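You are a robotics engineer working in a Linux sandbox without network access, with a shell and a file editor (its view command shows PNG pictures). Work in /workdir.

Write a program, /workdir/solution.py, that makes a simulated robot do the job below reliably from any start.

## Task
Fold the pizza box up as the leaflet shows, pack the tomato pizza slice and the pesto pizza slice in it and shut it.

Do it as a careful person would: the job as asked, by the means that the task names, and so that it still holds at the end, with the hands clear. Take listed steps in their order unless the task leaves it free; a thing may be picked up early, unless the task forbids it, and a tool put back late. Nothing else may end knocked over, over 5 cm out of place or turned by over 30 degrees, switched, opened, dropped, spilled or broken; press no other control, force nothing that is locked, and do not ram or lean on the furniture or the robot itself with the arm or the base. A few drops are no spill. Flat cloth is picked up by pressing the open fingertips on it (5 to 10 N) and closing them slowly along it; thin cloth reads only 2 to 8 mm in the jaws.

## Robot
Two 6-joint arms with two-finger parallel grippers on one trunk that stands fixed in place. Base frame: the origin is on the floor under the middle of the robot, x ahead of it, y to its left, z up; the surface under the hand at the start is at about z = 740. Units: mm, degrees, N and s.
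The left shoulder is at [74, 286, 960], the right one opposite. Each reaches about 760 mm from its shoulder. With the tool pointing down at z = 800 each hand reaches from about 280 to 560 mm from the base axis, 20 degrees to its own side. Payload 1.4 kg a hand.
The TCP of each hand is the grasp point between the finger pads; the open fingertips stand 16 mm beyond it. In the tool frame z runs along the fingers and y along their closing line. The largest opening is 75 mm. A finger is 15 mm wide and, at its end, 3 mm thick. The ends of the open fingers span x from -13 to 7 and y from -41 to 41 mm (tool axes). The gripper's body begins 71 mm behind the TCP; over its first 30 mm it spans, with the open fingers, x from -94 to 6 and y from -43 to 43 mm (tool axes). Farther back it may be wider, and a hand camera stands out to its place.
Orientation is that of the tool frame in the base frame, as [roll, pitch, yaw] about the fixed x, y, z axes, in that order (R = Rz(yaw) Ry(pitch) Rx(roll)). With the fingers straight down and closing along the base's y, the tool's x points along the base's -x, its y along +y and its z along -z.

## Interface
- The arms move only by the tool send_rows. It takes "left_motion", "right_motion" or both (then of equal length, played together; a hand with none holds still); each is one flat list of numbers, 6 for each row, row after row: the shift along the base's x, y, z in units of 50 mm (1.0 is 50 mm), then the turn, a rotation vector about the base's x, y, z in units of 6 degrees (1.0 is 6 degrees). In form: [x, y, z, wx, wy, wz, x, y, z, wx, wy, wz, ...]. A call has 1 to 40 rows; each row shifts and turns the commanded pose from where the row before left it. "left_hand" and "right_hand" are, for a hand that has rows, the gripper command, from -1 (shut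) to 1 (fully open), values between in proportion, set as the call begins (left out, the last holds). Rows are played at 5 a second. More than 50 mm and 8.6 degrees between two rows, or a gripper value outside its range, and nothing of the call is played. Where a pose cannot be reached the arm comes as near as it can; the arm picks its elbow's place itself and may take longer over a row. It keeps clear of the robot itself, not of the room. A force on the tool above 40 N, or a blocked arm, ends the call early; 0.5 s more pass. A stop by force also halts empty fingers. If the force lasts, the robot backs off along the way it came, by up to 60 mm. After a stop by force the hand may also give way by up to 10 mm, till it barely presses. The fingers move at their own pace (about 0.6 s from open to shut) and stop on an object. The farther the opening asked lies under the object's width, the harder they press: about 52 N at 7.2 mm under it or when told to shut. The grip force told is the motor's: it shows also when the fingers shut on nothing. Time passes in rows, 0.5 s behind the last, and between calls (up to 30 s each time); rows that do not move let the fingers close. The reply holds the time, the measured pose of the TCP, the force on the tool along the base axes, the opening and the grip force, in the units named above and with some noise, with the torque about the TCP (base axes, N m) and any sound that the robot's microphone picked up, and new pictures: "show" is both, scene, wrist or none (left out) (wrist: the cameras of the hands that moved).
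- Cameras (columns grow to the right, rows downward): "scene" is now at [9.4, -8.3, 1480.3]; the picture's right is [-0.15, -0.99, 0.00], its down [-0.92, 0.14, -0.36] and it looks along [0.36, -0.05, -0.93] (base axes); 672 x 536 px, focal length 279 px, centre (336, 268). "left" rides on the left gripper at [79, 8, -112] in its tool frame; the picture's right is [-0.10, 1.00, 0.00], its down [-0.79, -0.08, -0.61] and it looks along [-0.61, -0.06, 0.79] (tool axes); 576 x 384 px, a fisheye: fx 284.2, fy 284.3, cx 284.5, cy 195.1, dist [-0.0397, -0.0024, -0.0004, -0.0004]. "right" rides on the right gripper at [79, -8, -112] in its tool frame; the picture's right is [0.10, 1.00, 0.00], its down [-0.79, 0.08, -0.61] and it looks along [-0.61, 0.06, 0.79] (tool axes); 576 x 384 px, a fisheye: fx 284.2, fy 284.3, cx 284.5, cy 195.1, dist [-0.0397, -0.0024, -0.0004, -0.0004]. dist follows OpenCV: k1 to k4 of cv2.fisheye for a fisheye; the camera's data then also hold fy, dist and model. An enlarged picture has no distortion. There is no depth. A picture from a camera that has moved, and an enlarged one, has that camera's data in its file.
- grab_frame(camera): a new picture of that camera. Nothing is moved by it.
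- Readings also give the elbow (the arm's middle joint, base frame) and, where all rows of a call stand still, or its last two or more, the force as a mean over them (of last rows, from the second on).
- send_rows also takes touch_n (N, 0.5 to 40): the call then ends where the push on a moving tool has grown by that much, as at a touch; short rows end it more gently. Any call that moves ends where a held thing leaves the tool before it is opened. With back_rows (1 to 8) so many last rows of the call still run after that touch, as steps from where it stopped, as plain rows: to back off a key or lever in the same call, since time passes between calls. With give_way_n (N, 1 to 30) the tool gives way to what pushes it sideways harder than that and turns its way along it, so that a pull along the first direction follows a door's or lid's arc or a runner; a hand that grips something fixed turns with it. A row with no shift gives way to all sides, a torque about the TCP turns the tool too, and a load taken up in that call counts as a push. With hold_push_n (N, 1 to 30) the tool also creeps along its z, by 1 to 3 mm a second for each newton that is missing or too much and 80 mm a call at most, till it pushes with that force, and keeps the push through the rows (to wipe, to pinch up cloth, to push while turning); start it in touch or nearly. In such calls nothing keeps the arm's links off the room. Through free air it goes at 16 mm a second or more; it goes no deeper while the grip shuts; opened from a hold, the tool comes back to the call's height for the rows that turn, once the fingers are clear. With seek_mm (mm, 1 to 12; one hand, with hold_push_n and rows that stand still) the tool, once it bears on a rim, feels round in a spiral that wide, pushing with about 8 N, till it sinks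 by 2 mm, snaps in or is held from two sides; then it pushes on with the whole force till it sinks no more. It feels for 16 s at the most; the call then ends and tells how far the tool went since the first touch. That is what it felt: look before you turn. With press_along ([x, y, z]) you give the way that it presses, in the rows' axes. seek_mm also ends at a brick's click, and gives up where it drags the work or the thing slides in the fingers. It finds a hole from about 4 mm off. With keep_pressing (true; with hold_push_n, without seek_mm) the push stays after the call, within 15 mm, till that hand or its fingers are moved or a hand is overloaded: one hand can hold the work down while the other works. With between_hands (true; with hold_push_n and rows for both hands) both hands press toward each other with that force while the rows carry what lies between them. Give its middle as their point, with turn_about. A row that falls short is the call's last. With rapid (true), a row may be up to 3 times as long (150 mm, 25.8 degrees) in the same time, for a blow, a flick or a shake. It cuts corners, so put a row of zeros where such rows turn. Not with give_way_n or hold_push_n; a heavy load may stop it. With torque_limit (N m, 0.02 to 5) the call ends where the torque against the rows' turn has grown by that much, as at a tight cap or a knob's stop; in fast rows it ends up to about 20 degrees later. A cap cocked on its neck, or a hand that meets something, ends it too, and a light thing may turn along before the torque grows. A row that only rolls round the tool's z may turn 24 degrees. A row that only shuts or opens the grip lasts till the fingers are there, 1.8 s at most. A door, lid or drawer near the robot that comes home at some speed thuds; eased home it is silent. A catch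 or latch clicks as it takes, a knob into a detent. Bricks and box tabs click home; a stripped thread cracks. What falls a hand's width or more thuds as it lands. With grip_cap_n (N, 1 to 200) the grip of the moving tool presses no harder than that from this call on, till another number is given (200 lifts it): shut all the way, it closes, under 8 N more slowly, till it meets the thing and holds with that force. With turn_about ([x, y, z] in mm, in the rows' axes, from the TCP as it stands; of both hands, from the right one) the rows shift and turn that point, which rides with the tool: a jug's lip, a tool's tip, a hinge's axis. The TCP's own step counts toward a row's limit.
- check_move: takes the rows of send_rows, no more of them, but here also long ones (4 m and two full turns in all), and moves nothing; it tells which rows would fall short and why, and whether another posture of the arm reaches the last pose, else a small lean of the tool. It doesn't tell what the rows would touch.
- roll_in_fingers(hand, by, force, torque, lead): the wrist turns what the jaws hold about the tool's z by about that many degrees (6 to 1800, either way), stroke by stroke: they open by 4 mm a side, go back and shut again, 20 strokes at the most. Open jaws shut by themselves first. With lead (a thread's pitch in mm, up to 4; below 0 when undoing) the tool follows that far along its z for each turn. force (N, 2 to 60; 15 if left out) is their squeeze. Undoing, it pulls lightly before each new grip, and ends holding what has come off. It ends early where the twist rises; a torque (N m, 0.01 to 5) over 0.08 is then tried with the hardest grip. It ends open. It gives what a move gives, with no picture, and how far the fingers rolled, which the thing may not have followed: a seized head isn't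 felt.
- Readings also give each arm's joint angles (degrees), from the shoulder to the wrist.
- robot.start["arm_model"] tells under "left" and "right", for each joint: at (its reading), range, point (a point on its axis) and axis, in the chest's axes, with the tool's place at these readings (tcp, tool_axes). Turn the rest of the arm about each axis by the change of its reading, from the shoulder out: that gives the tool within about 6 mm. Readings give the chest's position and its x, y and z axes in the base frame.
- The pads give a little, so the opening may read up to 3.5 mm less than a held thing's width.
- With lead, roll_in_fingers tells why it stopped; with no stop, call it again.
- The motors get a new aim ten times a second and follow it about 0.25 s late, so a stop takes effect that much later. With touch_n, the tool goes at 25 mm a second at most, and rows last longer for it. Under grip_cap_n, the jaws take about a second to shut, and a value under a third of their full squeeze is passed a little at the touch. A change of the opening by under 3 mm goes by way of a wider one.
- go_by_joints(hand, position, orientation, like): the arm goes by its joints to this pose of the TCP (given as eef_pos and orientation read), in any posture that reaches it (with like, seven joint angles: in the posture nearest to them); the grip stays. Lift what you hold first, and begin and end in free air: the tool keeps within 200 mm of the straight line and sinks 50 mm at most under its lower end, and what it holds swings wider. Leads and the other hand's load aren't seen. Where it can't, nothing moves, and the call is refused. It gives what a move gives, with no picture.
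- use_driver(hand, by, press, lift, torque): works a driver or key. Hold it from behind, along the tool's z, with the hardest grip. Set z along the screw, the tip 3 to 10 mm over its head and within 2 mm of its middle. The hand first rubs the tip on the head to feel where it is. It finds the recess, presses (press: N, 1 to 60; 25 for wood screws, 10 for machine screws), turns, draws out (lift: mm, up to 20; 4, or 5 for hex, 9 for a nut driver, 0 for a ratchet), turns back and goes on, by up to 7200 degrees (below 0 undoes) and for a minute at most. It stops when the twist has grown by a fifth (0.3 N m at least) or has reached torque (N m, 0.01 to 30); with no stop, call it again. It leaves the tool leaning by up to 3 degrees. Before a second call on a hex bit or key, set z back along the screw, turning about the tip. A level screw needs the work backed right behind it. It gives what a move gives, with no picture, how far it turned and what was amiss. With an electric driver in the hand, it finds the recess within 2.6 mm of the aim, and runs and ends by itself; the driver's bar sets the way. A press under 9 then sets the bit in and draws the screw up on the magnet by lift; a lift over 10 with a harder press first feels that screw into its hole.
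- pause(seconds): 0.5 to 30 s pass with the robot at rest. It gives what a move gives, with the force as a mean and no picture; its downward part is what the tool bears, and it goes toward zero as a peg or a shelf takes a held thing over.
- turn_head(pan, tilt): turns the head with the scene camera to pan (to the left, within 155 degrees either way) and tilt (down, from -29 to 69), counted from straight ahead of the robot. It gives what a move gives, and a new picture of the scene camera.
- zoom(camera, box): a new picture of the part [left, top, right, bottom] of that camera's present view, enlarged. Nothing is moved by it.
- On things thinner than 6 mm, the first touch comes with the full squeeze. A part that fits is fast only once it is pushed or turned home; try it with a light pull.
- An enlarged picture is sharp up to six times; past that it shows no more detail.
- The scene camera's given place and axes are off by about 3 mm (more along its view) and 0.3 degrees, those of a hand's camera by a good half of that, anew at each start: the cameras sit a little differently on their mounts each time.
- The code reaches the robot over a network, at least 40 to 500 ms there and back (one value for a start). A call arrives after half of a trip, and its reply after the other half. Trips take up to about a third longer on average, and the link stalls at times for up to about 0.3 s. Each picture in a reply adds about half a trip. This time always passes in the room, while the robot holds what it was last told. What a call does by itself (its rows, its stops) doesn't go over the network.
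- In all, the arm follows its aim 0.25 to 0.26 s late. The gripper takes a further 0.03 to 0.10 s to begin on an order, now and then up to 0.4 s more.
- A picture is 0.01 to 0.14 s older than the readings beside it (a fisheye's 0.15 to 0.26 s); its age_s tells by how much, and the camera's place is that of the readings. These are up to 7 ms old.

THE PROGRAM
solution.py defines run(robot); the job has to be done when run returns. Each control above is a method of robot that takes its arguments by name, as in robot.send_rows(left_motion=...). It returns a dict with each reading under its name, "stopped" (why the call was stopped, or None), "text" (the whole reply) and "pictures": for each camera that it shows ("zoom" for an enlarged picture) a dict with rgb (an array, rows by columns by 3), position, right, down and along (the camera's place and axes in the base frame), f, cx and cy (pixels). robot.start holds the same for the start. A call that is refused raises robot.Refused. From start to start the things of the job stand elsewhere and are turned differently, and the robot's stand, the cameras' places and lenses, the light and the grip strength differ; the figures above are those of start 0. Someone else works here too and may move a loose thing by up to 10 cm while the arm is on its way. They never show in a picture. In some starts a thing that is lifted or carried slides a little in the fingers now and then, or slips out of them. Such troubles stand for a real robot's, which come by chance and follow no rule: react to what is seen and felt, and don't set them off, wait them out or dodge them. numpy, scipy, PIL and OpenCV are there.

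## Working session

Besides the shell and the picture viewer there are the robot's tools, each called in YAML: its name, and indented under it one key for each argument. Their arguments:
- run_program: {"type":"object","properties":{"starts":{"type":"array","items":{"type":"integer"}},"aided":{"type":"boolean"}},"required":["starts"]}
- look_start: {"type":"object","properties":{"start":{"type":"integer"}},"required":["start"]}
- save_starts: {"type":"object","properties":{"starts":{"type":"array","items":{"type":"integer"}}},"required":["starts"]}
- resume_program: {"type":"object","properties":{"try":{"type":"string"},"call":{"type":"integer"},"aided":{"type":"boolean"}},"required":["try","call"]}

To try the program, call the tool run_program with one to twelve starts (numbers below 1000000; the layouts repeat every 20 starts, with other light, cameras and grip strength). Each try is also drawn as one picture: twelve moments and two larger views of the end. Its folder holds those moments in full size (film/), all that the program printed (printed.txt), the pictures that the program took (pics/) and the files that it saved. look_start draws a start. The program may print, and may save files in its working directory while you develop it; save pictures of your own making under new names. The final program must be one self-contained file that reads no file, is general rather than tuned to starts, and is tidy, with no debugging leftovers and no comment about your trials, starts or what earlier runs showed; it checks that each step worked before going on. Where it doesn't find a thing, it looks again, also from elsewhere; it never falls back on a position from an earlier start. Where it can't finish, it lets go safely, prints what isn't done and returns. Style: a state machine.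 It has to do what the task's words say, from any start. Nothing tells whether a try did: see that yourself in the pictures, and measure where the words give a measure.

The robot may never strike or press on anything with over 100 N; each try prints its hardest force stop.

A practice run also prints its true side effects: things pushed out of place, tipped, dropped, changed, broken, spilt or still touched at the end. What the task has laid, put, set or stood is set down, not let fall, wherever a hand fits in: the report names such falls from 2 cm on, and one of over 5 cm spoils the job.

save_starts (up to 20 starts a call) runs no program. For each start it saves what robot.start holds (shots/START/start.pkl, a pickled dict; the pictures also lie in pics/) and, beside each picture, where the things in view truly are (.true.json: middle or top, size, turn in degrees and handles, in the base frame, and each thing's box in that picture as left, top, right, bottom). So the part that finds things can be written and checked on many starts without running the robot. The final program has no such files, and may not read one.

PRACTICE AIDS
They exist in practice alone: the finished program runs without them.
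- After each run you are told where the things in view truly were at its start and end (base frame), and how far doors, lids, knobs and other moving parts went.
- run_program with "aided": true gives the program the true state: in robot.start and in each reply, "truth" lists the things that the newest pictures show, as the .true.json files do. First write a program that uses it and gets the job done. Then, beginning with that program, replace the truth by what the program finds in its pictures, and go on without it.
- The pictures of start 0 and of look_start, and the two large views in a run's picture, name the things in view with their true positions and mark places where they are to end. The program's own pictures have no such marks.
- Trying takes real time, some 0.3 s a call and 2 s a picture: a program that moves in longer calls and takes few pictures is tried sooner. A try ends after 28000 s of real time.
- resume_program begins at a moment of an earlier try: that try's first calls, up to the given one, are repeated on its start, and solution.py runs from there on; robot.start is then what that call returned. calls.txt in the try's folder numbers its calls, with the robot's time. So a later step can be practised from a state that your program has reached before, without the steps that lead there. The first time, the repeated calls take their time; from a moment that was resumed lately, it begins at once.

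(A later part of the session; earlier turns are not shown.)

run_program:
  starts: [22,24,26,27,28,30,32,33,34,35,38,41]
  aided: true

```text
start 22: the program ran to its end; ended at 2315 s after 827 calls; force stops 0; side effects: none; picture: runs/078_start22/film.png
truly, at the start (base frame, mm): pizza box middle [384.0, 166.0, 741.0], turned 21.0 degrees; tomato pizza slice middle [326.0, -122.0, 763.0], turned 117.0 degrees; pizza box inside top [383.0, 168.0, 743.0], turned 21.0 degrees; pesto pizza slice middle [234.0, -162.0, 763.0], turned 110.0 degrees; serving board middle [280.0, -142.0, 746.0], turned 114.0 degrees; pizza box left back ear middle [254.0, 229.0, 741.0], turned to 0.0 degrees (shut 90.0, open 0.0); pizza box left side middle [290.0, 131.0, 741.0], turned to 0.0 degrees (shut 90.0, open 0.0); pizza box back wall middle [347.0, 265.0, 741.0], turned to -0.0 degrees (shut 90.0, open 0.0); pizza box left front ear middle [327.0, 32.0, 741.0], turned to 0.0 degrees (shut 90.0, open 0.0); pizza box left lid wing middle [226.0, 329.0, 741.0], turned to 0.0 degrees (shut 90.0, open 0.0); pizza box lid middle [312.0, 358.0, 741.0], turned to 0.0 degrees (shut 90.0, open 0.0); pizza box front wall middle [421.0, 67.0, 741.0], turned to -0.0 degrees (shut 90.0, open 0.0); pizza box right back ear middle [441.0, 299.0, 741.0], turned to 0.0 degrees (shut 90.0, open 0.0); pizza box right side middle [478.0, 201.0, 741.0], turned to 0.0 degrees (shut 90.0, open 0.0); pizza box wall top middle [428.0, 47.0, 741.0], turned to 0.0 degrees (shut 90.0, open 0.0); pizza box inner wall middle [436.0, 27.0, 741.0], turned to 0.0 degrees (shut 90.0, open 0.0)
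truly, at the end (base frame, mm): pizza box middle [355.0, 103.0, 741.0], turned 6.0 degrees; tomato pizza slice middle [387.0, 111.0, 754.0], turned 97.0 degrees; pizza box inside top [355.0, 105.0, 743.0], turned 6.0 degrees; pesto pizza slice middle [313.0, 98.0, 754.0], turned 96.0 degrees; slim beaker middle [400.0, -640.0, 796.0], turned -90.0 degrees; beaker ring middle [257.0, -689.0, 748.0], turned -82.0 degrees; spacer tube middle [430.0, -750.0, 790.0], turned -90.0 degrees; pizza box left back ear middle [286.0, 180.0, 760.0], turned to 89.7 degrees (shut 90.0, open 0.0); pizza box back wall middle [346.0, 191.0, 760.0], turned to 86.2 degrees (shut 90.0, open 0.0); pizza box right back ear middle [406.0, 193.0, 760.0], turned to 89.7 degrees (shut 90.0, open 0.0); serving board middle [280.0, -142.0, 746.0], turned 114.0 degrees
truly, parts that move: pizza box left back ear turns from 90 (shut) to 0 (open) degrees: 0 at the start, -34.9 to 145.8 on the way, 89.7 at the end; pizza box left side turns from 90 (shut) to 0 (open) degrees: 0 at the start, 0 to 148.8 on the way, 89.6 at the end; pizza box back wall turns from 90 (shut) to 0 (open) degrees: -0 at the start, -0.5 to 90.7 on the way, 86.2 at the end; pizza box left front ear turns from 90 (shut) to 0 (open) degrees: 0 at the start, -34.5 to 149.7 on the way, 89.5 at the end; pizza box left lid wing turns from 90 (shut) to 0 (open) degrees: 0 at the start, 0 to 160.6 on the way, 89.2 at the end; pizza box lid turns from 90 (shut) to 0 (open) degrees: 0 at the start, -0.6 to 96.1 on the way, 96.1 at the end; pizza box front wall turns from 90 (shut) to 0 (open) degrees: -0 at the start, -0 to 90.7 on the way, 89.3 at the end; pizza box right back ear turns from 90 (shut) to 0 (open) degrees: 0 at the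 start, -24.2 to 148.1 on the way, 89.7 at the end
front_wall: the front wall has not stayed rolled in
lid_edges: the wing+ does not stay up

start 24: the program ran to its end; ended at 1603 s after 599 calls; force stops 3, the hardest at 40 N; side effects: none; picture: runs/078_start24/film.png
truly, at the start (base frame, mm): pizza box middle [445.0, 216.0, 741.0], turned 2.0 degrees; tomato pizza slice middle [338.0, -87.0, 763.0], turned -154.0 degrees; pizza box inside top [444.0, 218.0, 743.0], turned 2.0 degrees; pesto pizza slice middle [377.0, -179.0, 763.0], turned -161.0 degrees; pizza box left side middle [344.0, 213.0, 741.0], turned to 0.0 degrees (shut 90.0, open 0.0); serving board middle [358.0, -133.0, 746.0], turned -157.0 degrees; pizza box left front ear middle [348.0, 107.0, 741.0], turned to 0.0 degrees (shut 90.0, open 0.0); pizza box left back ear middle [342.0, 318.0, 741.0], turned to 0.0 degrees (shut 90.0, open 0.0); pizza box front wall middle [448.0, 111.0, 741.0], turned to -0.0 degrees (shut 90.0, open 0.0); pizza box back wall middle [441.0, 322.0, 741.0], turned to -0.0 degrees (shut 90.0, open 0.0); pizza box wall top middle [448.0, 89.0, 741.0], turned to 0.0 degrees (shut 90.0, open 0.0); pizza box inner wall middle [449.0, 68.0, 741.0], turned to 0.0 degrees (shut 90.0, open 0.0); pizza box left lid wing middle [347.0, 421.0, 741.0], turned to 0.0 degrees (shut 90.0, open 0.0); pizza box right side middle [545.0, 219.0, 741.0], turned to 0.0 degrees (shut 90.0, open 0.0); pizza box lid middle [438.0, 422.0, 741.0], turned to 0.0 degrees (shut 90.0, open 0.0); pizza box right front ear middle [548.0, 114.0, 741.0], turned to 0.0 degrees (shut 90.0, open 0.0)
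truly, at the end (base frame, mm): pizza box middle [345.0, 138.0, 741.0], turned 0.0 degrees; tomato pizza slice middle [307.0, 140.0, 754.0], turned -91.0 degrees; pizza box inside top [345.0, 139.0, 743.0], turned 0.0 degrees; pesto pizza slice middle [383.0, 137.0, 754.0], turned -92.0 degrees; beaker ring middle [307.0, -689.0, 748.0], turned -82.0 degrees; slim beaker middle [450.0, -640.0, 796.0], turned -90.0 degrees; pizza box left back ear middle [285.0, 221.0, 760.0], turned to 89.2 degrees (shut 90.0, open 0.0); pizza box back wall middle [345.0, 225.0, 760.0], turned to 86.2 degrees (shut 90.0, open 0.0); pizza box right back ear middle [405.0, 221.0, 760.0], turned to 89.2 degrees (shut 90.0, open 0.0); spacer tube middle [480.0, -750.0, 790.0], turned -90.0 degrees; pizza box left lid wing middle [268.0, 143.0, 761.0], turned to 90.0 degrees (shut 90.0, open 0.0); pizza box left side middle [264.0, 137.0, 760.0], turned to 89.6 degrees (shut 90.0, open 0.0); pizza box lid middle [345.0, 145.0, 775.0], turned to 96.1 degrees (shut 90.0, open 0.0)
truly, parts that move: pizza box left side turns from 90 (shut) to 0 (open) degrees: 0 at the start, 0 to 143.4 on the way, 89.6 at the end; pizza box left front ear turns from 90 (shut) to 0 (open) degrees: 0 at the start, -21.5 to 148.7 on the way, 89.5 at the end; pizza box left back ear turns from 90 (shut) to 0 (open) degrees: 0 at the start, -21.4 to 149.2 on the way, 89.2 at the end; pizza box front wall turns from 90 (shut) to 0 (open) degrees: -0 at the start, -0.1 to 90.8 on the way, 89.3 at the end; pizza box back wall turns from 90 (shut) to 0 (open) degrees: -0 at the start, -0.5 to 90.7 on the way, 86.2 at the end; pizza box wall top turns from 90 (shut) to 0 (open) degrees: 0 at the start, 0 to 98.4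 on the way, 81.6 at the end; pizza box inner wall turns from 90 (shut) to 0 (open) degrees: 0 at the start, -0.7 to 111.9 on the way, 97.8 at the end; pizza box left lid wing turns from 90 (shut) to 0 (open) degrees: 0 at the start, 0 to 156.3 on the way, 90 at the end

start 26: the program ran to its end; ended at 1613 s after 542 calls; force stops 0; side effects: none; picture: runs/078_start26/film.png
truly, at the start (base frame, mm): pizza box middle [356.0, 120.0, 741.0], turned 1.0 degrees; tomato pizza slice middle [458.0, -245.0, 763.0], turned -113.0 degrees; pizza box inside top [356.0, 122.0, 743.0], turned 1.0 degrees; pesto pizza slice middle [547.0, -290.0, 763.0], turned -120.0 degrees; pizza box lid flap middle [352.0, 421.0, 741.0], turned to 0.0 degrees (shut 90.0, open 0.0); pizza box lid middle [353.0, 326.0, 741.0], turned to 0.0 degrees (shut 90.0, open 0.0); pizza box right lid wing middle [444.0, 330.0, 741.0], turned to 0.0 degrees (shut 90.0, open 0.0); pizza box left lid wing middle [262.0, 327.0, 741.0], turned to 0.0 degrees (shut 90.0, open 0.0); pizza box back wall middle [354.0, 226.0, 741.0], turned to -0.0 degrees (shut 90.0, open 0.0); pizza box right back ear middle [454.0, 226.0, 741.0], turned to 0.0 degrees (shut 90.0, open 0.0); pizza box left back ear middle [255.0, 223.0, 741.0], turned to 0.0 degrees (shut 90.0, open 0.0); leaflet middle [656.0, 231.0, 873.0], turned -80.0 degrees; slim beaker middle [400.0, -790.0, 796.0], turned -90.0 degrees; pizza box right side middle [456.0, 122.0, 741.0], turned to 0.0 degrees (shut 90.0, open 0.0); pizza box left side middle [256.0, 119.0, 741.0], turned to 0.0 degrees (shut 90.0, open 0.0); beaker ring middle [256.0, -839.0, 748.0], turned -82.0 degrees
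truly, at the end (base frame, mm): pizza box middle [337.0, 105.0, 741.0], turned 4.0 degrees; tomato pizza slice middle [303.0, 103.0, 754.0], turned -85.0 degrees; pizza box inside top [337.0, 106.0, 743.0], turned 4.0 degrees; pesto pizza slice middle [375.0, 107.0, 754.0], turned -86.0 degrees; slim beaker middle [400.0, -790.0, 796.0], turned -90.0 degrees; pizza box left back ear middle [272.0, 184.0, 760.0], turned to 89.2 degrees (shut 90.0, open 0.0); pizza box back wall middle [331.0, 192.0, 760.0], turned to 86.2 degrees (shut 90.0, open 0.0); beaker ring middle [256.0, -839.0, 748.0], turned -82.0 degrees; pizza box right back ear middle [392.0, 192.0, 760.0], turned to 89.2 degrees (shut 90.0, open 0.0); serving board middle [503.0, -267.0, 746.0], turned -116.0 degrees
truly, parts that move: pizza box lid flap turns from 90 (shut) to 0 (open) degrees: 0 at the start, 0 to 116.3 on the way, 83.2 at the end; pizza box lid turns from 90 (shut) to 0 (open) degrees: 0 at the start, -0.5 to 96.1 on the way, 96.1 at the end; pizza box right lid wing turns from 90 (shut) to 0 (open) degrees: 0 at the start, 0 to 156.8 on the way, 91.9 at the end; pizza box left lid wing turns from 90 (shut) to 0 (open) degrees: 0 at the start, 0 to 166.4 on the way, 89.5 at the end; pizza box back wall turns from 90 (shut) to 0 (open) degrees: -0 at the start, -0.8 to 90.7 on the way, 86.2 at the end; pizza box right back ear turns from 90 (shut) to 0 (open) degrees: 0 at the start, -42.2 to 149 on the way, 89.2 at the end; pizza box left back ear turns from 90 (shut) to 0 (open) degrees: 0 at the start, -34.7 to 148.8 on the way, 89.2 at the end; pizza box right side turns from 90 (shut) to 0 (open) degrees: 0 at the start, 0 to 149.6 on the way, 89.7 at the end
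packing: the pesto slice is not in the fingers

start 27: the program ran to its end; ended at 2223 s after 762 calls; force stops 1, the hardest at 40 N; side effects: none; picture: runs/078_start27/film.png
truly, at the start (base frame, mm): pizza box middle [251.0, 49.0, 741.0], turned -23.0 degrees; tomato pizza slice middle [309.0, -332.0, 763.0], turned 17.0 degrees; pizza box inside top [251.0, 51.0, 743.0], turned -23.0 degrees; pesto pizza slice middle [286.0, -235.0, 763.0], turned 10.0 degrees; pizza box right side middle [343.0, 10.0, 741.0], turned to 0.0 degrees (shut 90.0, open 0.0); pizza box front wall middle [210.0, -48.0, 741.0], turned to -0.0 degrees (shut 90.0, open 0.0); pizza box wall top middle [201.0, -68.0, 741.0], turned to 0.0 degrees (shut 90.0, open 0.0); pizza box left side middle [158.0, 88.0, 741.0], turned to 0.0 degrees (shut 90.0, open 0.0); pizza box back wall middle [291.0, 146.0, 741.0], turned to -0.0 degrees (shut 90.0, open 0.0); pizza box right front ear middle [301.0, -87.0, 741.0], turned to 0.0 degrees (shut 90.0, open 0.0); pizza box inner wall middle [193.0, -88.0, 741.0], turned to 0.0 degrees (shut 90.0, open 0.0); pizza box right back ear middle [383.0, 107.0, 741.0], turned to 0.0 degrees (shut 90.0, open 0.0); pizza box left back ear middle [199.0, 184.0, 741.0], turned to 0.0 degrees (shut 90.0, open 0.0); serving board middle [297.0, -283.0, 746.0], turned 14.0 degrees; pizza box lid middle [330.0, 238.0, 741.0], turned to 0.0 degrees (shut 90.0, open 0.0); pizza box right lid wing middle [415.0, 206.0, 741.0], turned to 0.0 degrees (shut 90.0, open 0.0)
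truly, at the end (base frame, mm): pizza box middle [325.0, 182.0, 741.0], turned -19.0 degrees; tomato pizza slice middle [359.0, 166.0, 754.0], turned 70.0 degrees; pizza box inside top [326.0, 184.0, 743.0], turned -19.0 degrees; pesto pizza slice middle [278.0, -160.0, 757.0], turned 15.0 degrees; serving board middle [297.0, -284.0, 746.0], turned 14.0 degrees; pizza box left lid wing middle [312.0, 376.0, 822.0], turned to 89.3 degrees (shut 90.0, open 0.0); pizza box lid flap middle [409.0, 418.0, 870.0], turned to 58.3 degrees (shut 90.0, open 0.0); pizza box lid middle [387.0, 356.0, 810.0], turned to -1.1 degrees (shut 90.0, open 0.0); pizza box wall top middle [297.0, 104.0, 779.0], turned to 80.9 degrees (shut 90.0, open 0.0); pizza box front wall middle [296.0, 101.0, 760.0], turned to 89.3 degrees (shut 90.0, open 0.0); pizza box inner wall middle [299.0, 107.0, 761.0], turned to 97.8 degrees (shut 90.0, open 0.0); pizza box left back ear middle [296.0, 282.0, 760.0], turned to 87.7 degrees (shut 90.0, open 0.0); pizza box right lid wing middle [456.0, 325.0, 822.0], turned to 96.9 degrees (shut 90.0, open 0.0); pizza box back wall middle [359.0, 278.0, 752.0], turned to 35.8 degrees (shut 90.0, open 0.0); leaflet middle [573.0, 48.0, 873.0], turned -92.0 degrees; pizza box right side middle [402.0, 155.0, 760.0], turned to 89.9 degrees (shut 90.0, open 0.0)
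truly, parts that move: pizza box right side turns from 90 (shut) to 0 (open) degrees: 0 at the start, 0 to 146.9 on the way, 89.9 at the end; pizza box front wall turns from 90 (shut) to 0 (open) degrees: -0 at the start, -0.1 to 90.7 on the way, 89.3 at the end; pizza box wall top turns from 90 (shut) to 0 (open) degrees: 0 at the start, 0 to 98.3 on the way, 80.9 at the end; pizza box left side turns from 90 (shut) to 0 (open) degrees: 0 at the start, 0 to 152.2 on the way, 89.7 at the end; pizza box back wall turns from 90 (shut) to 0 (open) degrees: -0 at the start, -0.4 to 82.7 on the way, 35.8 at the end; pizza box right front ear turns from 90 (shut) to 0 (open) degrees: 0 at the start, -30.8 to 147.9 on the way, 89.5 at the end; pizza box inner wall turns from 90 (shut) to 0 (open) degrees: 0 at the start, -1.4 to 110.6 on the way, 97.8 at the end; pizza box right back ear turns from 90 (shut) to 0 (open) degrees: 0 at the start, -30.7 to 147.1 on the way, 87.7 at the end
ears: a pose of the left hand is out of reach
packing: the pesto slice is not in the fingers
packing: the right camera does not show the box as expected
packing: the right camera does not show the box as expected
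packing: the right camera does not show the box as expected
packing: the right camera does not show the box as expected
packing: the right camera does not show the box as expected
packing: the right camera does not show the box as expected
Not done: the slices are not both packed; the lid is not shut.

start 28: the program ran to its end; ended at 1458 s after 530 calls; force stops 2, the hardest at 40 N; side effects: none; picture: runs/078_start28/film.png
truly, at the start (base frame, mm): pizza box middle [290.0, 194.0, 741.0], turned 49.0 degrees; tomato pizza slice middle [433.0, -151.0, 763.0], turned -104.0 degrees; pizza box inside top [289.0, 195.0, 743.0], turned 49.0 degrees; pesto pizza slice middle [529.0, -180.0, 763.0], turned -111.0 degrees; pizza box front wall middle [369.0, 124.0, 741.0], turned to -0.0 degrees (shut 90.0, open 0.0); pizza box wall top middle [386.0, 110.0, 741.0], turned to 0.0 degrees (shut 90.0, open 0.0); pizza box right front ear middle [436.0, 199.0, 741.0], turned to 0.0 degrees (shut 90.0, open 0.0); pizza box inner wall middle [402.0, 96.0, 741.0], turned to 0.0 degrees (shut 90.0, open 0.0); pizza box right side middle [356.0, 269.0, 741.0], turned to 0.0 degrees (shut 90.0, open 0.0); pizza box left front ear middle [304.0, 49.0, 741.0], turned to 0.0 degrees (shut 90.0, open 0.0); pizza box left side middle [224.0, 118.0, 741.0], turned to 0.0 degrees (shut 90.0, open 0.0); pizza box back wall middle [211.0, 263.0, 741.0], turned to -0.0 degrees (shut 90.0, open 0.0); pizza box right back ear middle [277.0, 338.0, 741.0], turned to 0.0 degrees (shut 90.0, open 0.0); pizza box left back ear middle [146.0, 188.0, 741.0], turned to 0.0 degrees (shut 90.0, open 0.0); slim beaker middle [400.0, -690.0, 796.0], turned -90.0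 degrees; pizza box lid middle [136.0, 329.0, 741.0], turned to -0.0 degrees (shut 90.0, open 0.0)
truly, at the end (base frame, mm): pizza box middle [339.0, 99.0, 741.0], turned 0.0 degrees; tomato pizza slice middle [306.0, 97.0, 754.0], turned -90.0 degrees; pizza box inside top [339.0, 101.0, 743.0], turned 0.0 degrees; pesto pizza slice middle [378.0, 100.0, 754.0], turned -91.0 degrees; slim beaker middle [400.0, -690.0, 796.0], turned -90.0 degrees; beaker ring middle [257.0, -739.0, 748.0], turned -82.0 degrees; pizza box left back ear middle [279.0, 183.0, 760.0], turned to 89.2 degrees (shut 90.0, open 0.0); pizza box back wall middle [339.0, 187.0, 760.0], turned to 86.6 degrees (shut 90.0, open 0.0); spacer tube middle [430.0, -800.0, 790.0], turned -90.0 degrees; pizza box right back ear middle [400.0, 182.0, 760.0], turned to 89.2 degrees (shut 90.0, open 0.0); leaflet middle [616.0, 362.0, 873.0], turned -84.0 degrees; pizza box left lid wing middle [262.0, 105.0, 761.0], turned to 90.0 degrees (shut 90.0, open 0.0)
truly, parts that move: pizza box front wall turns from 90 (shut) to 0 (open) degrees: -0 at the start, -0 to 90.7 on the way, 89.3 at the end; pizza box wall top turns from 90 (shut) to 0 (open) degrees: 0 at the start, 0 to 98.4 on the way, 81.4 at the end; pizza box right front ear turns from 90 (shut) to 0 (open) degrees: 0 at the start, -28 to 147.8 on the way, 89.4 at the end; pizza box inner wall turns from 90 (shut) to 0 (open) degrees: 0 at the start, -0.3 to 110.5 on the way, 97.5 at the end; pizza box right side turns from 90 (shut) to 0 (open) degrees: 0 at the start, 0 to 148.3 on the way, 89.5 at the end; pizza box left front ear turns from 90 (shut) to 0 (open) degrees: 0 at the start, -27.8 to 149.7 on the way, 89.5 at the end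; pizza box left side turns from 90 (shut) to 0 (open) degrees: 0 at the start, 0 to 147.8 on the way, 89.5 at the end; pizza box back wall turns from 90 (shut) to 0 (open) degrees: -0 at the start, -0.7 to 90.7 on the way, 86.6 at the end

start 30: the program ran to its end; ended at 1909 s after 641 calls; force stops 1, the hardest at 40 N; side effects: none; picture: runs/078_start30/film.png
truly, at the start (base frame, mm): pizza box middle [303.0, 47.0, 741.0], turned -16.0 degrees; tomato pizza slice middle [360.0, -261.0, 763.0], turned 93.0 degrees; pizza box inside top [304.0, 49.0, 743.0], turned -16.0 degrees; pesto pizza slice middle [260.0, -262.0, 763.0], turned 86.0 degrees; serving board middle [310.0, -261.0, 746.0], turned 90.0 degrees; pizza box left side middle [207.0, 74.0, 741.0], turned to 0.0 degrees (shut 90.0, open 0.0); pizza box back wall middle [332.0, 148.0, 741.0], turned to -0.0 degrees (shut 90.0, open 0.0); pizza box front wall middle [274.0, -54.0, 741.0], turned to -0.0 degrees (shut 90.0, open 0.0); pizza box left back ear middle [236.0, 175.0, 741.0], turned to 0.0 degrees (shut 90.0, open 0.0); pizza box left front ear middle [178.0, -27.0, 741.0], turned to 0.0 degrees (shut 90.0, open 0.0); pizza box right side middle [400.0, 19.0, 741.0], turned to 0.0 degrees (shut 90.0, open 0.0); pizza box wall top middle [268.0, -75.0, 741.0], turned to 0.0 degrees (shut 90.0, open 0.0); pizza box inner wall middle [263.0, -96.0, 741.0], turned to 0.0 degrees (shut 90.0, open 0.0); pizza box right back ear middle [428.0, 120.0, 741.0], turned to 0.0 degrees (shut 90.0, open 0.0); pizza box right front ear middle [370.0, -82.0, 741.0], turned to 0.0 degrees (shut 90.0, open 0.0); pizza box lid middle [360.0, 244.0, 741.0], turned to 0.0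 degrees (shut 90.0, open 0.0)
truly, at the end (base frame, mm): pizza box middle [345.0, 105.0, 741.0], turned 1.0 degrees; tomato pizza slice middle [381.0, 112.0, 754.0], turned 89.0 degrees; pizza box inside top [345.0, 107.0, 743.0], turned 1.0 degrees; pesto pizza slice middle [310.0, 107.0, 754.0], turned 91.0 degrees; serving board middle [311.0, -261.0, 746.0], turned 90.0 degrees; pizza box left back ear middle [283.0, 188.0, 760.0], turned to 89.2 degrees (shut 90.0, open 0.0); pizza box back wall middle [344.0, 193.0, 760.0], turned to 86.9 degrees (shut 90.0, open 0.0); pizza box right back ear middle [404.0, 190.0, 760.0], turned to 89.2 degrees (shut 90.0, open 0.0); slim beaker middle [400.0, -840.0, 796.0], turned -90.0 degrees; pizza box left lid wing middle [268.0, 110.0, 761.0], turned to 90.1 degrees (shut 90.0, open 0.0)
truly, parts that move: pizza box left side turns from 90 (shut) to 0 (open) degrees: 0 at the start, 0 to 148.8 on the way, 89.5 at the end; pizza box back wall turns from 90 (shut) to 0 (open) degrees: -0 at the start, -0.7 to 90.7 on the way, 86.9 at the end; pizza box front wall turns from 90 (shut) to 0 (open) degrees: -0 at the start, -0.1 to 90.7 on the way, 89.2 at the end; pizza box left back ear turns from 90 (shut) to 0 (open) degrees: 0 at the start, -31.8 to 144.3 on the way, 89.2 at the end; pizza box left front ear turns from 90 (shut) to 0 (open) degrees: 0 at the start, -31.1 to 149.5 on the way, 89.5 at the end; pizza box right side turns from 90 (shut) to 0 (open) degrees: 0 at the start, 0 to 147.6 on the way, 89.5 at the end; pizza box wall top turns from 90 (shut) to 0 (open) degrees: 0 at the start, -0.1 to 98.3 on the way, 81.1 at the end; pizza box inner wall turns from 90 (shut) to 0 (open) degrees: 0 at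 the start, -1.4 to 109.4 on the way, 97.7 at the end
packing: the tomato slice is not in the fingers

start 32: the program ran to its end; ended at 1690 s after 630 calls; force stops 0; side effects: none; picture: runs/078_start32/film.png
truly, at the start (base frame, mm): pizza box middle [413.0, 233.0, 741.0], turned -30.0 degrees; tomato pizza slice middle [512.0, -158.0, 763.0], turned -128.0 degrees; pizza box inside top [414.0, 234.0, 743.0], turned -30.0 degrees; pesto pizza slice middle [587.0, -223.0, 763.0], turned -135.0 degrees; pizza box left lid wing middle [437.0, 458.0, 741.0], turned to 0.0 degrees (shut 90.0, open 0.0); pizza box left back ear middle [378.0, 373.0, 741.0], turned to 0.0 degrees (shut 90.0, open 0.0); pizza box lid middle [515.0, 411.0, 741.0], turned to 0.0 degrees (shut 90.0, open 0.0); pizza box lid flap middle [562.0, 494.0, 741.0], turned to 0.0 degrees (shut 90.0, open 0.0); pizza box left side middle [326.0, 283.0, 741.0], turned to 0.0 degrees (shut 90.0, open 0.0); pizza box back wall middle [465.0, 324.0, 741.0], turned to -0.0 degrees (shut 90.0, open 0.0); slim beaker middle [450.0, -690.0, 796.0], turned -90.0 degrees; beaker ring middle [307.0, -739.0, 748.0], turned -82.0 degrees; pizza box right lid wing middle [595.0, 368.0, 741.0], turned to 0.0 degrees (shut 90.0, open 0.0); pizza box left front ear middle [273.0, 190.0, 741.0], turned to 0.0 degrees (shut 90.0, open 0.0); pizza box right back ear middle [551.0, 274.0, 741.0], turned to 0.0 degrees (shut 90.0, open 0.0); serving board middle [550.0, -191.0, 746.0], turned -131.0 degrees
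truly, at the end (base frame, mm): pizza box middle [342.0, 100.0, 741.0], turned -1.0 degrees; tomato pizza slice middle [307.0, 102.0, 754.0], turned -91.0 degrees; pizza box inside top [342.0, 101.0, 743.0], turned -1.0 degrees; pesto pizza slice middle [380.0, 101.0, 754.0], turned -91.0 degrees; beaker ring middle [307.0, -739.0, 748.0], turned -82.0 degrees; slim beaker middle [450.0, -690.0, 796.0], turned -90.0 degrees; pizza box left back ear middle [283.0, 184.0, 760.0], turned to 89.2 degrees (shut 90.0, open 0.0); pizza box back wall middle [343.0, 187.0, 760.0], turned to 86.6 degrees (shut 90.0, open 0.0); pizza box right back ear middle [404.0, 182.0, 760.0], turned to 89.2 degrees (shut 90.0, open 0.0); spacer tube middle [480.0, -800.0, 790.0], turned -90.0 degrees
truly, parts that move: pizza box left lid wing turns from 90 (shut) to 0 (open) degrees: 0 at the start, 0 to 158.5 on the way, 89.9 at the end; pizza box left back ear turns from 90 (shut) to 0 (open) degrees: 0 at the start, -25.2 to 147.1 on the way, 89.2 at the end; pizza box lid turns from 90 (shut) to 0 (open) degrees: 0 at the start, -0.4 to 95.7 on the way, 95.7 at the end; pizza box lid flap turns from 90 (shut) to 0 (open) degrees: 0 at the start, 0 to 107.9 on the way, 83.7 at the end; pizza box left side turns from 90 (shut) to 0 (open) degrees: 0 at the start, 0 to 147 on the way, 89.5 at the end; pizza box back wall turns from 90 (shut) to 0 (open) degrees: -0 at the start, -0.9 to 90.7 on the way, 86.6 at the end; pizza box right lid wing turns from 90 (shut) to 0 (open) degrees: 0 at the start, 0 to 155.3 on the way, 91.4 at the end; pizza box left front ear turns from 90 (shut) to 0 (open) degrees: 0 at the start, -24.9 to 149.4 on the way, 89.5 at the end

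start 33: the program ran to its end; ended at 2172 s after 789 calls; force stops 4, the hardest at 40 N; side effects: none; picture: runs/078_start33/film.png
truly, at the start (base frame, mm): pizza box middle [392.0, 174.0, 741.0], turned 14.0 degrees; tomato pizza slice middle [507.0, -149.0, 763.0], turned 128.0 degrees; pizza box inside top [392.0, 176.0, 743.0], turned 14.0 degrees; pesto pizza slice middle [425.0, -206.0, 763.0], turned 121.0 degrees; pizza box left side middle [295.0, 150.0, 741.0], turned to 0.0 degrees (shut 90.0, open 0.0); pizza box back wall middle [367.0, 276.0, 741.0], turned to -0.0 degrees (shut 90.0, open 0.0); pizza box left back ear middle [270.0, 251.0, 741.0], turned to 0.0 degrees (shut 90.0, open 0.0); pizza box front wall middle [417.0, 72.0, 741.0], turned to -0.0 degrees (shut 90.0, open 0.0); pizza box right side middle [489.0, 198.0, 741.0], turned to 0.0 degrees (shut 90.0, open 0.0); pizza box left front ear middle [321.0, 47.0, 741.0], turned to 0.0 degrees (shut 90.0, open 0.0); pizza box wall top middle [423.0, 50.0, 741.0], turned to 0.0 degrees (shut 90.0, open 0.0); pizza box right back ear middle [464.0, 299.0, 741.0], turned to 0.0 degrees (shut 90.0, open 0.0); pizza box inner wall middle [428.0, 30.0, 741.0], turned to 0.0 degrees (shut 90.0, open 0.0); pizza box right front ear middle [515.0, 95.0, 741.0], turned to 0.0 degrees (shut 90.0, open 0.0); pizza box lid middle [343.0, 373.0, 741.0], turned to 0.0 degrees (shut 90.0, open 0.0); pizza box left lid wing middle [254.0, 354.0, 741.0], turned to 0.0 degrees (shut 90.0, open 0.0)
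truly, at the end (base frame, mm): pizza box middle [344.0, 100.0, 741.0], turned 1.0 degrees; tomato pizza slice middle [507.0, -149.0, 763.0], turned 128.0 degrees; pizza box inside top [344.0, 102.0, 743.0], turned 1.0 degrees; pesto pizza slice middle [425.0, -206.0, 763.0], turned 121.0 degrees; pizza box inner wall middle [345.0, 7.0, 784.0], turned to 72.7 degrees (shut 90.0, open 0.0); pizza box left back ear middle [282.0, 184.0, 760.0], turned to 86.6 degrees (shut 90.0, open 0.0); pizza box right back ear middle [407.0, 185.0, 763.0], turned to 87.5 degrees (shut 90.0, open 0.0); pizza box wall top middle [345.0, -9.0, 774.0], turned to 33.6 degrees (shut 90.0, open 0.0); pizza box back wall middle [343.0, 205.0, 742.0], turned to 0.0 degrees (shut 90.0, open 0.0); pizza box left side middle [262.0, 99.0, 760.0], turned to 88.6 degrees (shut 90.0, open 0.0); pizza box front wall middle [345.0, 2.0, 756.0], turned to 52.2 degrees (shut 90.0, open 0.0); pizza box right side middle [429.0, 101.0, 760.0], turned to 79.1 degrees (shut 90.0, open 0.0); pizza box right front ear middle [408.0, 13.0, 764.0], turned to 78.5 degrees (shut 90.0, open 0.0); pizza box left front ear middle [286.0, 16.0, 760.0], turned to 88.5 degrees (shut 90.0, open 0.0); pizza box lid middle [342.0, 305.0, 742.0], turned to -0.0 degrees (shut 90.0, open 0.0); pizza box left lid wing middle [251.0, 307.0, 742.0], turned to 0.0 degrees (shut 90.0, open 0.0)
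truly, parts that move: pizza box left side turns from 90 (shut) to 0 (open) degrees: 0 at the start, 0 to 147.2 on the way, 88.6 at the end; pizza box back wall turns from 90 (shut) to 0 (open) degrees: -0 at the start, -0.9 to 1.2 on the way, 0 at the end; pizza box left back ear turns from 90 (shut) to 0 (open) degrees: 0 at the start, -25.8 to 147.5 on the way, 86.6 at the end; pizza box front wall turns from 90 (shut) to 0 (open) degrees: -0 at the start, -0.1 to 91.1 on the way, 52.2 at the end; pizza box right side turns from 90 (shut) to 0 (open) degrees: 0 at the start, 0 to 135.4 on the way, 79.1 at the end; pizza box left front ear turns from 90 (shut) to 0 (open) degrees: 0 at the start, -25.4 to 148 on the way, 88.5 at the end; pizza box wall top turns from 90 (shut) to 0 (open) degrees: 0 at the start, -0.1 to 60.4 on the way, 33.6 at the end; pizza box right back ear turns from 90 (shut) to 0 (open) degrees: 0 at the start, -3 to 149 on the way, 87.5 at the end
ears: the left camera does not show the box as expected
front_wall: the front wall has not stayed rolled in
front_wall: the front wall has not stayed rolled in
front_wall: the front wall has not stayed rolled in
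front_wall: the front wall has not stayed rolled in
front_wall: the front wall has not stayed rolled in
front_wall: the front wall has not stayed rolled in
front_wall: the front wall has not stayed rolled in
Not done: the front wall is not rolled in with its tabs home; the wings and the flap of the lid are not folded; the back wall is not up; the slices are not both packed; the lid is not shut.

start 34: the program ran to its end; ended at 1439 s after 494 calls; force stops 0; side effects: none; picture: runs/078_start34/film.png
truly, at the start (base frame, mm): pizza box middle [363.0, 202.0, 741.0], turned -16.0 degrees; tomato pizza slice middle [617.0, -101.0, 763.0], turned 61.0 degrees; pizza box inside top [363.0, 203.0, 743.0], turned -16.0 degrees; pesto pizza slice middle [532.0, -48.0, 763.0], turned 54.0 degrees; pizza box inner wall middle [322.0, 59.0, 741.0], turned to 0.0 degrees (shut 90.0, open 0.0); pizza box wall top middle [328.0, 79.0, 741.0], turned to 0.0 degrees (shut 90.0, open 0.0); pizza box front wall middle [334.0, 100.0, 741.0], turned to -0.0 degrees (shut 90.0, open 0.0); pizza box left front ear middle [238.0, 127.0, 741.0], turned to 0.0 degrees (shut 90.0, open 0.0); pizza box left side middle [266.0, 229.0, 741.0], turned to 0.0 degrees (shut 90.0, open 0.0); pizza box right front ear middle [430.0, 72.0, 741.0], turned to 0.0 degrees (shut 90.0, open 0.0); pizza box right side middle [459.0, 174.0, 741.0], turned to 0.0 degrees (shut 90.0, open 0.0); serving board middle [575.0, -74.0, 746.0], turned 58.0 degrees; pizza box back wall middle [392.0, 303.0, 741.0], turned to -0.0 degrees (shut 90.0, open 0.0); pizza box left back ear middle [296.0, 329.0, 741.0], turned to 0.0 degrees (shut 90.0, open 0.0); pizza box right back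 ear middle [487.0, 275.0, 741.0], turned to 0.0 degrees (shut 90.0, open 0.0); pizza box lid middle [419.0, 399.0, 741.0], turned to 0.0 degrees (shut 90.0, open 0.0)
truly, at the end (base frame, mm): pizza box middle [342.0, 102.0, 741.0], turned 0.0 degrees; tomato pizza slice middle [308.0, 106.0, 754.0], turned 91.0 degrees; pizza box inside top [342.0, 103.0, 743.0], turned 0.0 degrees; pesto pizza slice middle [378.0, 99.0, 754.0], turned 91.0 degrees; beaker ring middle [357.0, -689.0, 748.0], turned -82.0 degrees; slim beaker middle [500.0, -640.0, 796.0], turned -90.0 degrees; pizza box left back ear middle [282.0, 185.0, 760.0], turned to 89.2 degrees (shut 90.0, open 0.0); pizza box back wall middle [342.0, 189.0, 760.0], turned to 86.4 degrees (shut 90.0, open 0.0); pizza box right back ear middle [402.0, 185.0, 760.0], turned to 89.2 degrees (shut 90.0, open 0.0); spacer tube middle [530.0, -750.0, 790.0], turned -90.0 degrees; pizza box left lid wing middle [265.0, 107.0, 761.0], turned to 89.0 degrees (shut 90.0, open 0.0)
truly, parts that move: pizza box inner wall turns from 90 (shut) to 0 (open) degrees: 0 at the start, -0.8 to 110.6 on the way, 97.5 at the end; pizza box wall top turns from 90 (shut) to 0 (open) degrees: 0 at the start, 0 to 98.3 on the way, 81.4 at the end; pizza box front wall turns from 90 (shut) to 0 (open) degrees: -0 at the start, -0 to 90.7 on the way, 89.3 at the end; pizza box left front ear turns from 90 (shut) to 0 (open) degrees: 0 at the start, -32.4 to 150.9 on the way, 89.5 at the end; pizza box left side turns from 90 (shut) to 0 (open) degrees: 0 at the start, 0 to 147.2 on the way, 89.6 at the end; pizza box right front ear turns from 90 (shut) to 0 (open) degrees: 0 at the start, -27.9 to 148.6 on the way, 89.5 at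 the end; pizza box right side turns from 90 (shut) to 0 (open) degrees: 0 at the start, 0 to 146.3 on the way, 89.5 at the end; pizza box back wall turns from 90 (shut) to 0 (open) degrees: -0 at the start, -0.5 to 90.7 on the way, 86.4 at the end
packing: the right camera does not show the box as expected

start 35: the program ran to its end; ended at 1463 s after 543 calls; force stops 0; side effects: none; picture: runs/078_start35/film.png
truly, at the start (base frame, mm): pizza box middle [342.0, 265.0, 741.0], turned -7.0 degrees; tomato pizza slice middle [589.0, -78.0, 763.0], turned 75.0 degrees; pizza box inside top [342.0, 267.0, 743.0], turned -7.0 degrees; pesto pizza slice middle [494.0, -47.0, 763.0], turned 68.0 degrees; pizza box left side middle [242.0, 277.0, 741.0], turned to 0.0 degrees (shut 90.0, open 0.0); pizza box front wall middle [330.0, 161.0, 741.0], turned to -0.0 degrees (shut 90.0, open 0.0); pizza box left front ear middle [230.0, 171.0, 741.0], turned to 0.0 degrees (shut 90.0, open 0.0); pizza box back wall middle [354.0, 370.0, 741.0], turned to -0.0 degrees (shut 90.0, open 0.0); pizza box left back ear middle [254.0, 381.0, 741.0], turned to 0.0 degrees (shut 90.0, open 0.0); pizza box wall top middle [327.0, 139.0, 741.0], turned to 0.0 degrees (shut 90.0, open 0.0); pizza box right side middle [441.0, 254.0, 741.0], turned to 0.0 degrees (shut 90.0, open 0.0); pizza box inner wall middle [325.0, 118.0, 741.0], turned to 0.0 degrees (shut 90.0, open 0.0); pizza box right front ear middle [429.0, 149.0, 741.0], turned to 0.0 degrees (shut 90.0, open 0.0); slim beaker middle [500.0, -640.0, 796.0], turned -90.0 degrees; pizza box right back ear middle [453.0, 358.0, 741.0], turned to 0.0 degrees (shut 90.0, open 0.0); pizza box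 lid middle [365.0, 469.0, 741.0], turned to 0.0 degrees (shut 90.0, open 0.0)
truly, at the end (base frame, mm): pizza box middle [331.0, 110.0, 741.0], turned -2.0 degrees; tomato pizza slice middle [294.0, 112.0, 754.0], turned 91.0 degrees; pizza box inside top [331.0, 112.0, 743.0], turned -2.0 degrees; pesto pizza slice middle [369.0, 111.0, 754.0], turned 89.0 degrees; beaker ring middle [357.0, -689.0, 748.0], turned -82.0 degrees; slim beaker middle [500.0, -640.0, 796.0], turned -90.0 degrees; pizza box left back ear middle [274.0, 196.0, 760.0], turned to 89.2 degrees (shut 90.0, open 0.0); pizza box back wall middle [335.0, 198.0, 760.0], turned to 86.9 degrees (shut 90.0, open 0.0); pizza box right back ear middle [395.0, 191.0, 760.0], turned to 89.2 degrees (shut 90.0, open 0.0); spacer tube middle [530.0, -750.0, 790.0], turned -90.0 degrees; pizza box left lid wing middle [254.0, 118.0, 761.0], turned to 88.8 degrees (shut 90.0, open 0.0); pizza box left side middle [249.0, 113.0, 760.0], turned to 89.5 degrees (shut 90.0, open 0.0); pizza box lid middle [331.0, 117.0, 775.0], turned to 95.4 degrees (shut 90.0, open 0.0)
truly, parts that move: pizza box left side turns from 90 (shut) to 0 (open) degrees: 0 at the start, 0 to 145.6 on the way, 89.5 at the end; pizza box front wall turns from 90 (shut) to 0 (open) degrees: -0 at the start, -0.1 to 90.7 on the way, 89.2 at the end; pizza box left front ear turns from 90 (shut) to 0 (open) degrees: 0 at the start, -27.5 to 149.5 on the way, 89.5 at the end; pizza box back wall turns from 90 (shut) to 0 (open) degrees: -0 at the start, -0.5 to 90.7 on the way, 86.9 at the end; pizza box left back ear turns from 90 (shut) to 0 (open) degrees: 0 at the start, -27.4 to 149.2 on the way, 89.2 at the end; pizza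 box wall top turns from 90 (shut) to 0 (open) degrees: 0 at the start, 0 to 98.2 on the way, 81.1 at the end; pizza box right side turns from 90 (shut) to 0 (open) degrees: 0 at the start, 0 to 148.6 on the way, 89.5 at the end; pizza box inner wall turns from 90 (shut) to 0 (open) degrees: 0 at the start, -1.1 to 110.4 on the way, 97.7 at the end

start 38: the program ran to its end; ended at 1794 s after 583 calls; force stops 1, the hardest at 40 N; side effects: none; picture: runs/078_start38/film.png
truly, at the start (base frame, mm): pizza box middle [452.0, 63.0, 741.0], turned -13.0 degrees; tomato pizza slice middle [501.0, -224.0, 763.0], turned 92.0 degrees; pizza box inside top [452.0, 64.0, 743.0], turned -13.0 degrees; pesto pizza slice middle [401.0, -222.0, 763.0], turned 85.0 degrees; pizza box left lid wing middle [409.0, 285.0, 741.0], turned to 0.0 degrees (shut 90.0, open 0.0); pizza box lid flap middle [519.0, 356.0, 741.0], turned to 0.0 degrees (shut 90.0, open 0.0); serving board middle [451.0, -223.0, 746.0], turned 89.0 degrees; pizza box lid middle [497.0, 263.0, 741.0], turned to 0.0 degrees (shut 90.0, open 0.0); pizza box inner wall middle [419.0, -82.0, 741.0], turned to 0.0 degrees (shut 90.0, open 0.0); pizza box wall top middle [424.0, -61.0, 741.0], turned to 0.0 degrees (shut 90.0, open 0.0); pizza box left back ear middle [378.0, 186.0, 741.0], turned to 0.0 degrees (shut 90.0, open 0.0); pizza box front wall middle [429.0, -40.0, 741.0], turned to -0.0 degrees (shut 90.0, open 0.0); pizza box left front ear middle [331.0, -19.0, 741.0], turned to 0.0 degrees (shut 90.0, open 0.0); pizza box right lid wing middle [587.0, 245.0, 741.0], turned to 0.0 degrees (shut 90.0, open 0.0); pizza box right front ear middle [526.0, -63.0,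 741.0], turned to 0.0 degrees (shut 90.0, open 0.0); pizza box back wall middle [475.0, 165.0, 741.0], turned to -0.0 degrees (shut 90.0, open 0.0)
truly, at the end (base frame, mm): pizza box middle [380.0, 103.0, 741.0], turned 1.0 degrees; tomato pizza slice middle [344.0, 107.0, 754.0], turned 90.0 degrees; pizza box inside top [380.0, 105.0, 743.0], turned 1.0 degrees; pesto pizza slice middle [419.0, 104.0, 754.0], turned 91.0 degrees; pizza box left back ear middle [319.0, 186.0, 760.0], turned to 89.2 degrees (shut 90.0, open 0.0); pizza box back wall middle [379.0, 191.0, 760.0], turned to 86.4 degrees (shut 90.0, open 0.0); serving board middle [451.0, -223.0, 746.0], turned 89.0 degrees; pizza box right back ear middle [440.0, 187.0, 760.0], turned to 89.2 degrees (shut 90.0, open 0.0); beaker ring middle [407.0, -839.0, 748.0], turned -82.0 degrees
truly, parts that move: pizza box left lid wing turns from 90 (shut) to 0 (open) degrees: 0 at the start, 0 to 157.6 on the way, 89.1 at the end; pizza box lid flap turns from 90 (shut) to 0 (open) degrees: 0 at the start, 0 to 114.7 on the way, 83.3 at the end; pizza box lid turns from 90 (shut) to 0 (open) degrees: 0 at the start, -0.5 to 96.1 on the way, 95.9 at the end; pizza box inner wall turns from 90 (shut) to 0 (open) degrees: 0 at the start, -0.6 to 111.2 on the way, 97.6 at the end; pizza box wall top turns from 90 (shut) to 0 (open) degrees: 0 at the start, 0 to 98.4 on the way, 81.1 at the end; pizza box left back ear turns from 90 (shut) to 0 (open) degrees: 0 at the start, -76.1 to 139.8 on the way, 89.2 at the end; pizza box front wall turns from 90 (shut) to 0 (open) degrees: -0 at the start, -0 to 90.8 on the way, 89.2 at the end; pizza box left front ear turns from 90 (shut) to 0 (open) degrees: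 0 at the start, -75.6 to 150.1 on the way, 89.5 at the end
side_walls: the left camera does not show the box as expected

start 41: the program ran to its end; ended at 1960 s after 617 calls; force stops 1, the hardest at 40 N; side effects: none; picture: runs/078_start41/film.png
truly, at the start (base frame, mm): pizza box middle [470.0, 170.0, 741.0], turned 14.0 degrees; tomato pizza slice middle [509.0, -116.0, 763.0], turned 141.0 degrees; pizza box inside top [470.0, 171.0, 743.0], turned 14.0 degrees; pesto pizza slice middle [442.0, -190.0, 763.0], turned 134.0 degrees; pizza box lid flap middle [399.0, 462.0, 741.0], turned to 0.0 degrees (shut 90.0, open 0.0); pizza box left lid wing middle [332.0, 350.0, 741.0], turned to 0.0 degrees (shut 90.0, open 0.0); pizza box lid middle [421.0, 369.0, 741.0], turned to 0.0 degrees (shut 90.0, open 0.0); beaker ring middle [407.0, -739.0, 748.0], turned -82.0 degrees; pizza box right lid wing middle [509.0, 393.0, 741.0], turned to 0.0 degrees (shut 90.0, open 0.0); slim beaker middle [550.0, -690.0, 796.0], turned -90.0 degrees; pizza box left back ear middle [348.0, 247.0, 741.0], turned to 0.0 degrees (shut 90.0, open 0.0); pizza box back wall middle [445.0, 272.0, 741.0], turned to -0.0 degrees (shut 90.0, open 0.0); pizza box right back ear middle [542.0, 295.0, 741.0], turned to 0.0 degrees (shut 90.0, open 0.0); spacer tube middle [580.0, -800.0, 790.0], turned -90.0 degrees; serving board middle [476.0, -153.0, 746.0], turned 138.0 degrees; pizza box left side middle [373.0, 146.0, 741.0], turned to 0.0 degrees (shut 90.0, open 0.0)
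truly, at the end (base frame, mm): pizza box middle [390.0, 113.0, 741.0], turned 0.0 degrees; tomato pizza slice middle [510.0, -117.0, 763.0], turned 140.0 degrees; pizza box inside top [390.0, 115.0, 743.0], turned 0.0 degrees; pesto pizza slice middle [442.0, -190.0, 763.0], turned 133.0 degrees; pizza box inner wall middle [391.0, 21.0, 784.0], turned to 73.6 degrees (shut 90.0, open 0.0); pizza box left back ear middle [329.0, 197.0, 761.0], turned to 87.2 degrees (shut 90.0, open 0.0); pizza box left side middle [308.0, 113.0, 760.0], turned to 86.9 degrees (shut 90.0, open 0.0); pizza box right back ear middle [454.0, 199.0, 763.0], turned to 83.6 degrees (shut 90.0, open 0.0); pizza box back wall middle [390.0, 218.0, 742.0], turned to 0.0 degrees (shut 90.0, open 0.0); pizza box wall top middle [391.0, 4.0, 774.0], turned to 33.5 degrees (shut 90.0, open 0.0); pizza box right side middle [475.0, 113.0, 760.0], turned to 80.2 degrees (shut 90.0, open 0.0); pizza box front wall middle [391.0, 15.0, 756.0], turned to 52.4 degrees (shut 90.0, open 0.0); pizza box right front ear middle [453.0, 26.0, 763.0], turned to 80.0 degrees (shut 90.0, open 0.0); pizza box left front ear middle [331.0, 29.0, 761.0], turned to 88.2 degrees (shut 90.0, open 0.0); pizza box lid middle [390.0, 318.0, 742.0], turned to -0.0 degrees (shut 90.0, open 0.0); pizza box left lid wing middle [299.0, 321.0, 742.0], turned to 0.1 degrees (shut 90.0, open 0.0)
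truly, parts that move: pizza box lid flap turns from 90 (shut) to 0 (open) degrees: 0 at the start, 0 to 0 on the way, 0 at the end; pizza box left lid wing turns from 90 (shut) to 0 (open) degrees: 0 at the start, 0 to 0.2 on the way, 0.1 at the end; pizza box lid turns from 90 (shut) to 0 (open) degrees: 0 at the start, -0.4 to 0.6 on the way, -0 at the end; pizza box right lid wing turns from 90 (shut) to 0 (open) degrees: 0 at the start, 0 to 0.3 on the way, 0.2 at the end; pizza box left back ear turns from 90 (shut) to 0 (open) degrees: 0 at the start, -27.5 to 147.5 on the way, 87.2 at the end; pizza box back wall turns from 90 (shut) to 0 (open) degrees: -0 at the start, -0.5 to 2.3 on the way, 0 at the end; pizza box right back ear turns from 90 (shut) to 0 (open) degrees: 0 at the start, -4.2 to 141.7 on the way, 83.6 at the end; pizza box left side turns from 90 (shut) to 0 (open) degrees: 0 at the start, 0 to 145.6 on the way, 86.9 at the end
ears: the left camera does not show the box as expected
ears: the left camera does not show the box as expected
ears: the left camera does not show the box as expected
front_wall: the front wall has not stayed rolled in
front_wall: the arm stopped: stopped in row 2 (left hand): the force on the tool passed its limit at 40 N (the readings are from after the stop); the commanded pose is now the measured one
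front_wall: the front wall has not stayed rolled in
front_wall: the front wall has not stayed rolled in
front_wall: the front wall has not stayed rolled in
front_wall: the front wall has not stayed rolled in
front_wall: the front wall has not stayed rolled in
Not done: the front wall is not rolled in with its tabs home; the wings and the flap of the lid are not folded; the back wall is not up; the slices are not both packed; the lid is not shut.
```

```bash
cd /workdir; sh ST 078 | cut -c1-210; for s in 33 41; do echo == $s; grep "stroke side+\|== side_walls\|== ears\|TROUBLE in ears" runs/078_start$s/log.txt | sed "s/'//g; s/  */ /g; s/ stroke//" | cut -c1-140 | tail -8; done
```

```text
22:  |side-l 0 11 28 81 81 89 |side+l 0 4 10 24 34 82 86 |topl 6 8 11 12 |wing-l 0 0 0 0 0 0 6 8 32 96 |wing+l 0 0 0 0 1 0 0 0 1 1 2 2 2 2 18 36 91 |flapl 21 56
24:  |side-l 11 23 30 68 86 |side+l 12 22 31 81 86 |topl 6 7 9 11 12 12 13 |wing-l 17 80 94 |wing+l 1 5 5 5 21 91 |flapl 20 50
26:  |side-l 12 27 83 88 |side+l 9 19 32 84 89 |topl 6 8 10 13 |wing-l 2 14 27 84 100 |wing+l 0 0 1 5 23 94 |flapl 12 56
27:  |side+r 9 20 35 85 88 |side-l 14 29 85 91 |topl 5 8 10 12 13 14 |wing-l 0 9 26 39 95 |wing+l 0 4 15 39 97 |flapl 17 48 62
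28:  |side+l 14 29 84 88 |side-l 2 2 10 26 31 81 88 |topl 6 9 12 13 |wing-l 4 9 34 97 |wing+l 5 17 39 78 94 |flapl 9 22 58
30:  |side+l 10 25 33 84 88 |side-l 7 18 31 83 83 89 |topl 6 8 11 12 14 15 |wing-l 0 0 1 6 19 35 61 92 |wing+l 5 11 33 74 95 |flapl 20 56
32:  |side-l 0 0 10 26 80 89 |side+l 13 21 34 79 88 |topl 6 10 11 13 |wing-l 1 0 0 0 1 9 24 60 95 |wing+l 1 1 1 1 7 24 93 |flapl 21 57
33:  |side-l 1 6 12 22 28 80 80 88 |side+l 1 2 8 14 14 19 19 27 29 80 80 80 80 |topl 1 4 7 10 10 12 12 12
34:  |side-l 12 28 82 88 |side+l 14 30 82 88 |topl 6 9 10 12 |wing-l 16 78 96 |wing+l 8 24 45 96 |flapl 13 51
35:  |side+l 1 4 15 29 74 89 |side-r 7 17 30 82 87 |topl 5 8 11 13 15 |wing-l 1 8 25 90 |wing+l 15 27 74 95 |flapl 8 28 60
38:  |side-l 12 26 35 82 85 97 |side+l 13 26 28 75 79 83 88 |topl 5 8 11 12 15 |wing-l 19 40 94 |wing+l 4 20 41 93 |flapl 20 59
41:  |side-l 13 23 32 81 87 |side+l 11 27 70 77 78 80 80 81 |topl 6 8 10 13 14 16
== 33
260 side+ (left, 1, 0) 38->27 true 27 [321 98 -4] d(0,1,0) be+ -7/0
271 side+ (left, 1, 0) 27->29 true 29 [309 101 -5] d(-1,1,-0) be+ -7/0
286 side+ (left, 1, 0) 29->82 true 80 bent 160 [297 103 -6] d(1,1,0) be+ -7/-1
296 side+ (left, 1, 10) 82->82 true 80 [281 105 -9] d(2,2,-1) 
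317 side+ (left, 1, 0) 82->82 true 80 bent 160 [320 99 0] d(1,3,-0) 
331 side+ (left, 1, 0) 82->100 true 80 bent 170 [306 98 -1] d(14,2,-0) side+ 100/80
331 == side_walls t=975 T(292,96,0,-1,0) side+=80 side-=87 d(14,2,-0) side+ 94/80
386 == ears t=1188 T(380,109,1,-19,0) be+=89 be-=88 fe+=77 fe-=88 d(-6,7,1) fe+ 87/77 side+ 92/80
== 41
160 side+ (left, 1, 0) 80->82 true 80 bent 170 [340 148 -12] d(7,-1,3) 
182 side+ (left, 1, 10) 82->81 true 80 bent 170 [364 123 -12] d(3,-1,3) 
193 side+ (left, 1, 0) 81->109 true 81 [342 132 -17] d(21,-10,4) be+ -6/1 side+ 110/81
193 == side_walls t=658 T(321,142,0,-21,0) side+=81 side-=86 d(21,-10,4) be+ -6/1 side+ 94/81
213 TROUBLE in ears [shift:2055, shift_box:1233, look:1110] the left camera does not show the box as expected
238 TROUBLE in ears [shift_box:1229, approach:1120, look:1110] the left camera does not show the box as expected
246 TROUBLE in ears [shift_box:1229, approach:1120, look:1110] the left camera does not show the box as expected
269 == ears t=1021 T(417,99,1,-41,0) be+=84 be-=88 fe+=80 fe-=89 d(-1,1,2) fe+ 87/80 side+ 90/82
```

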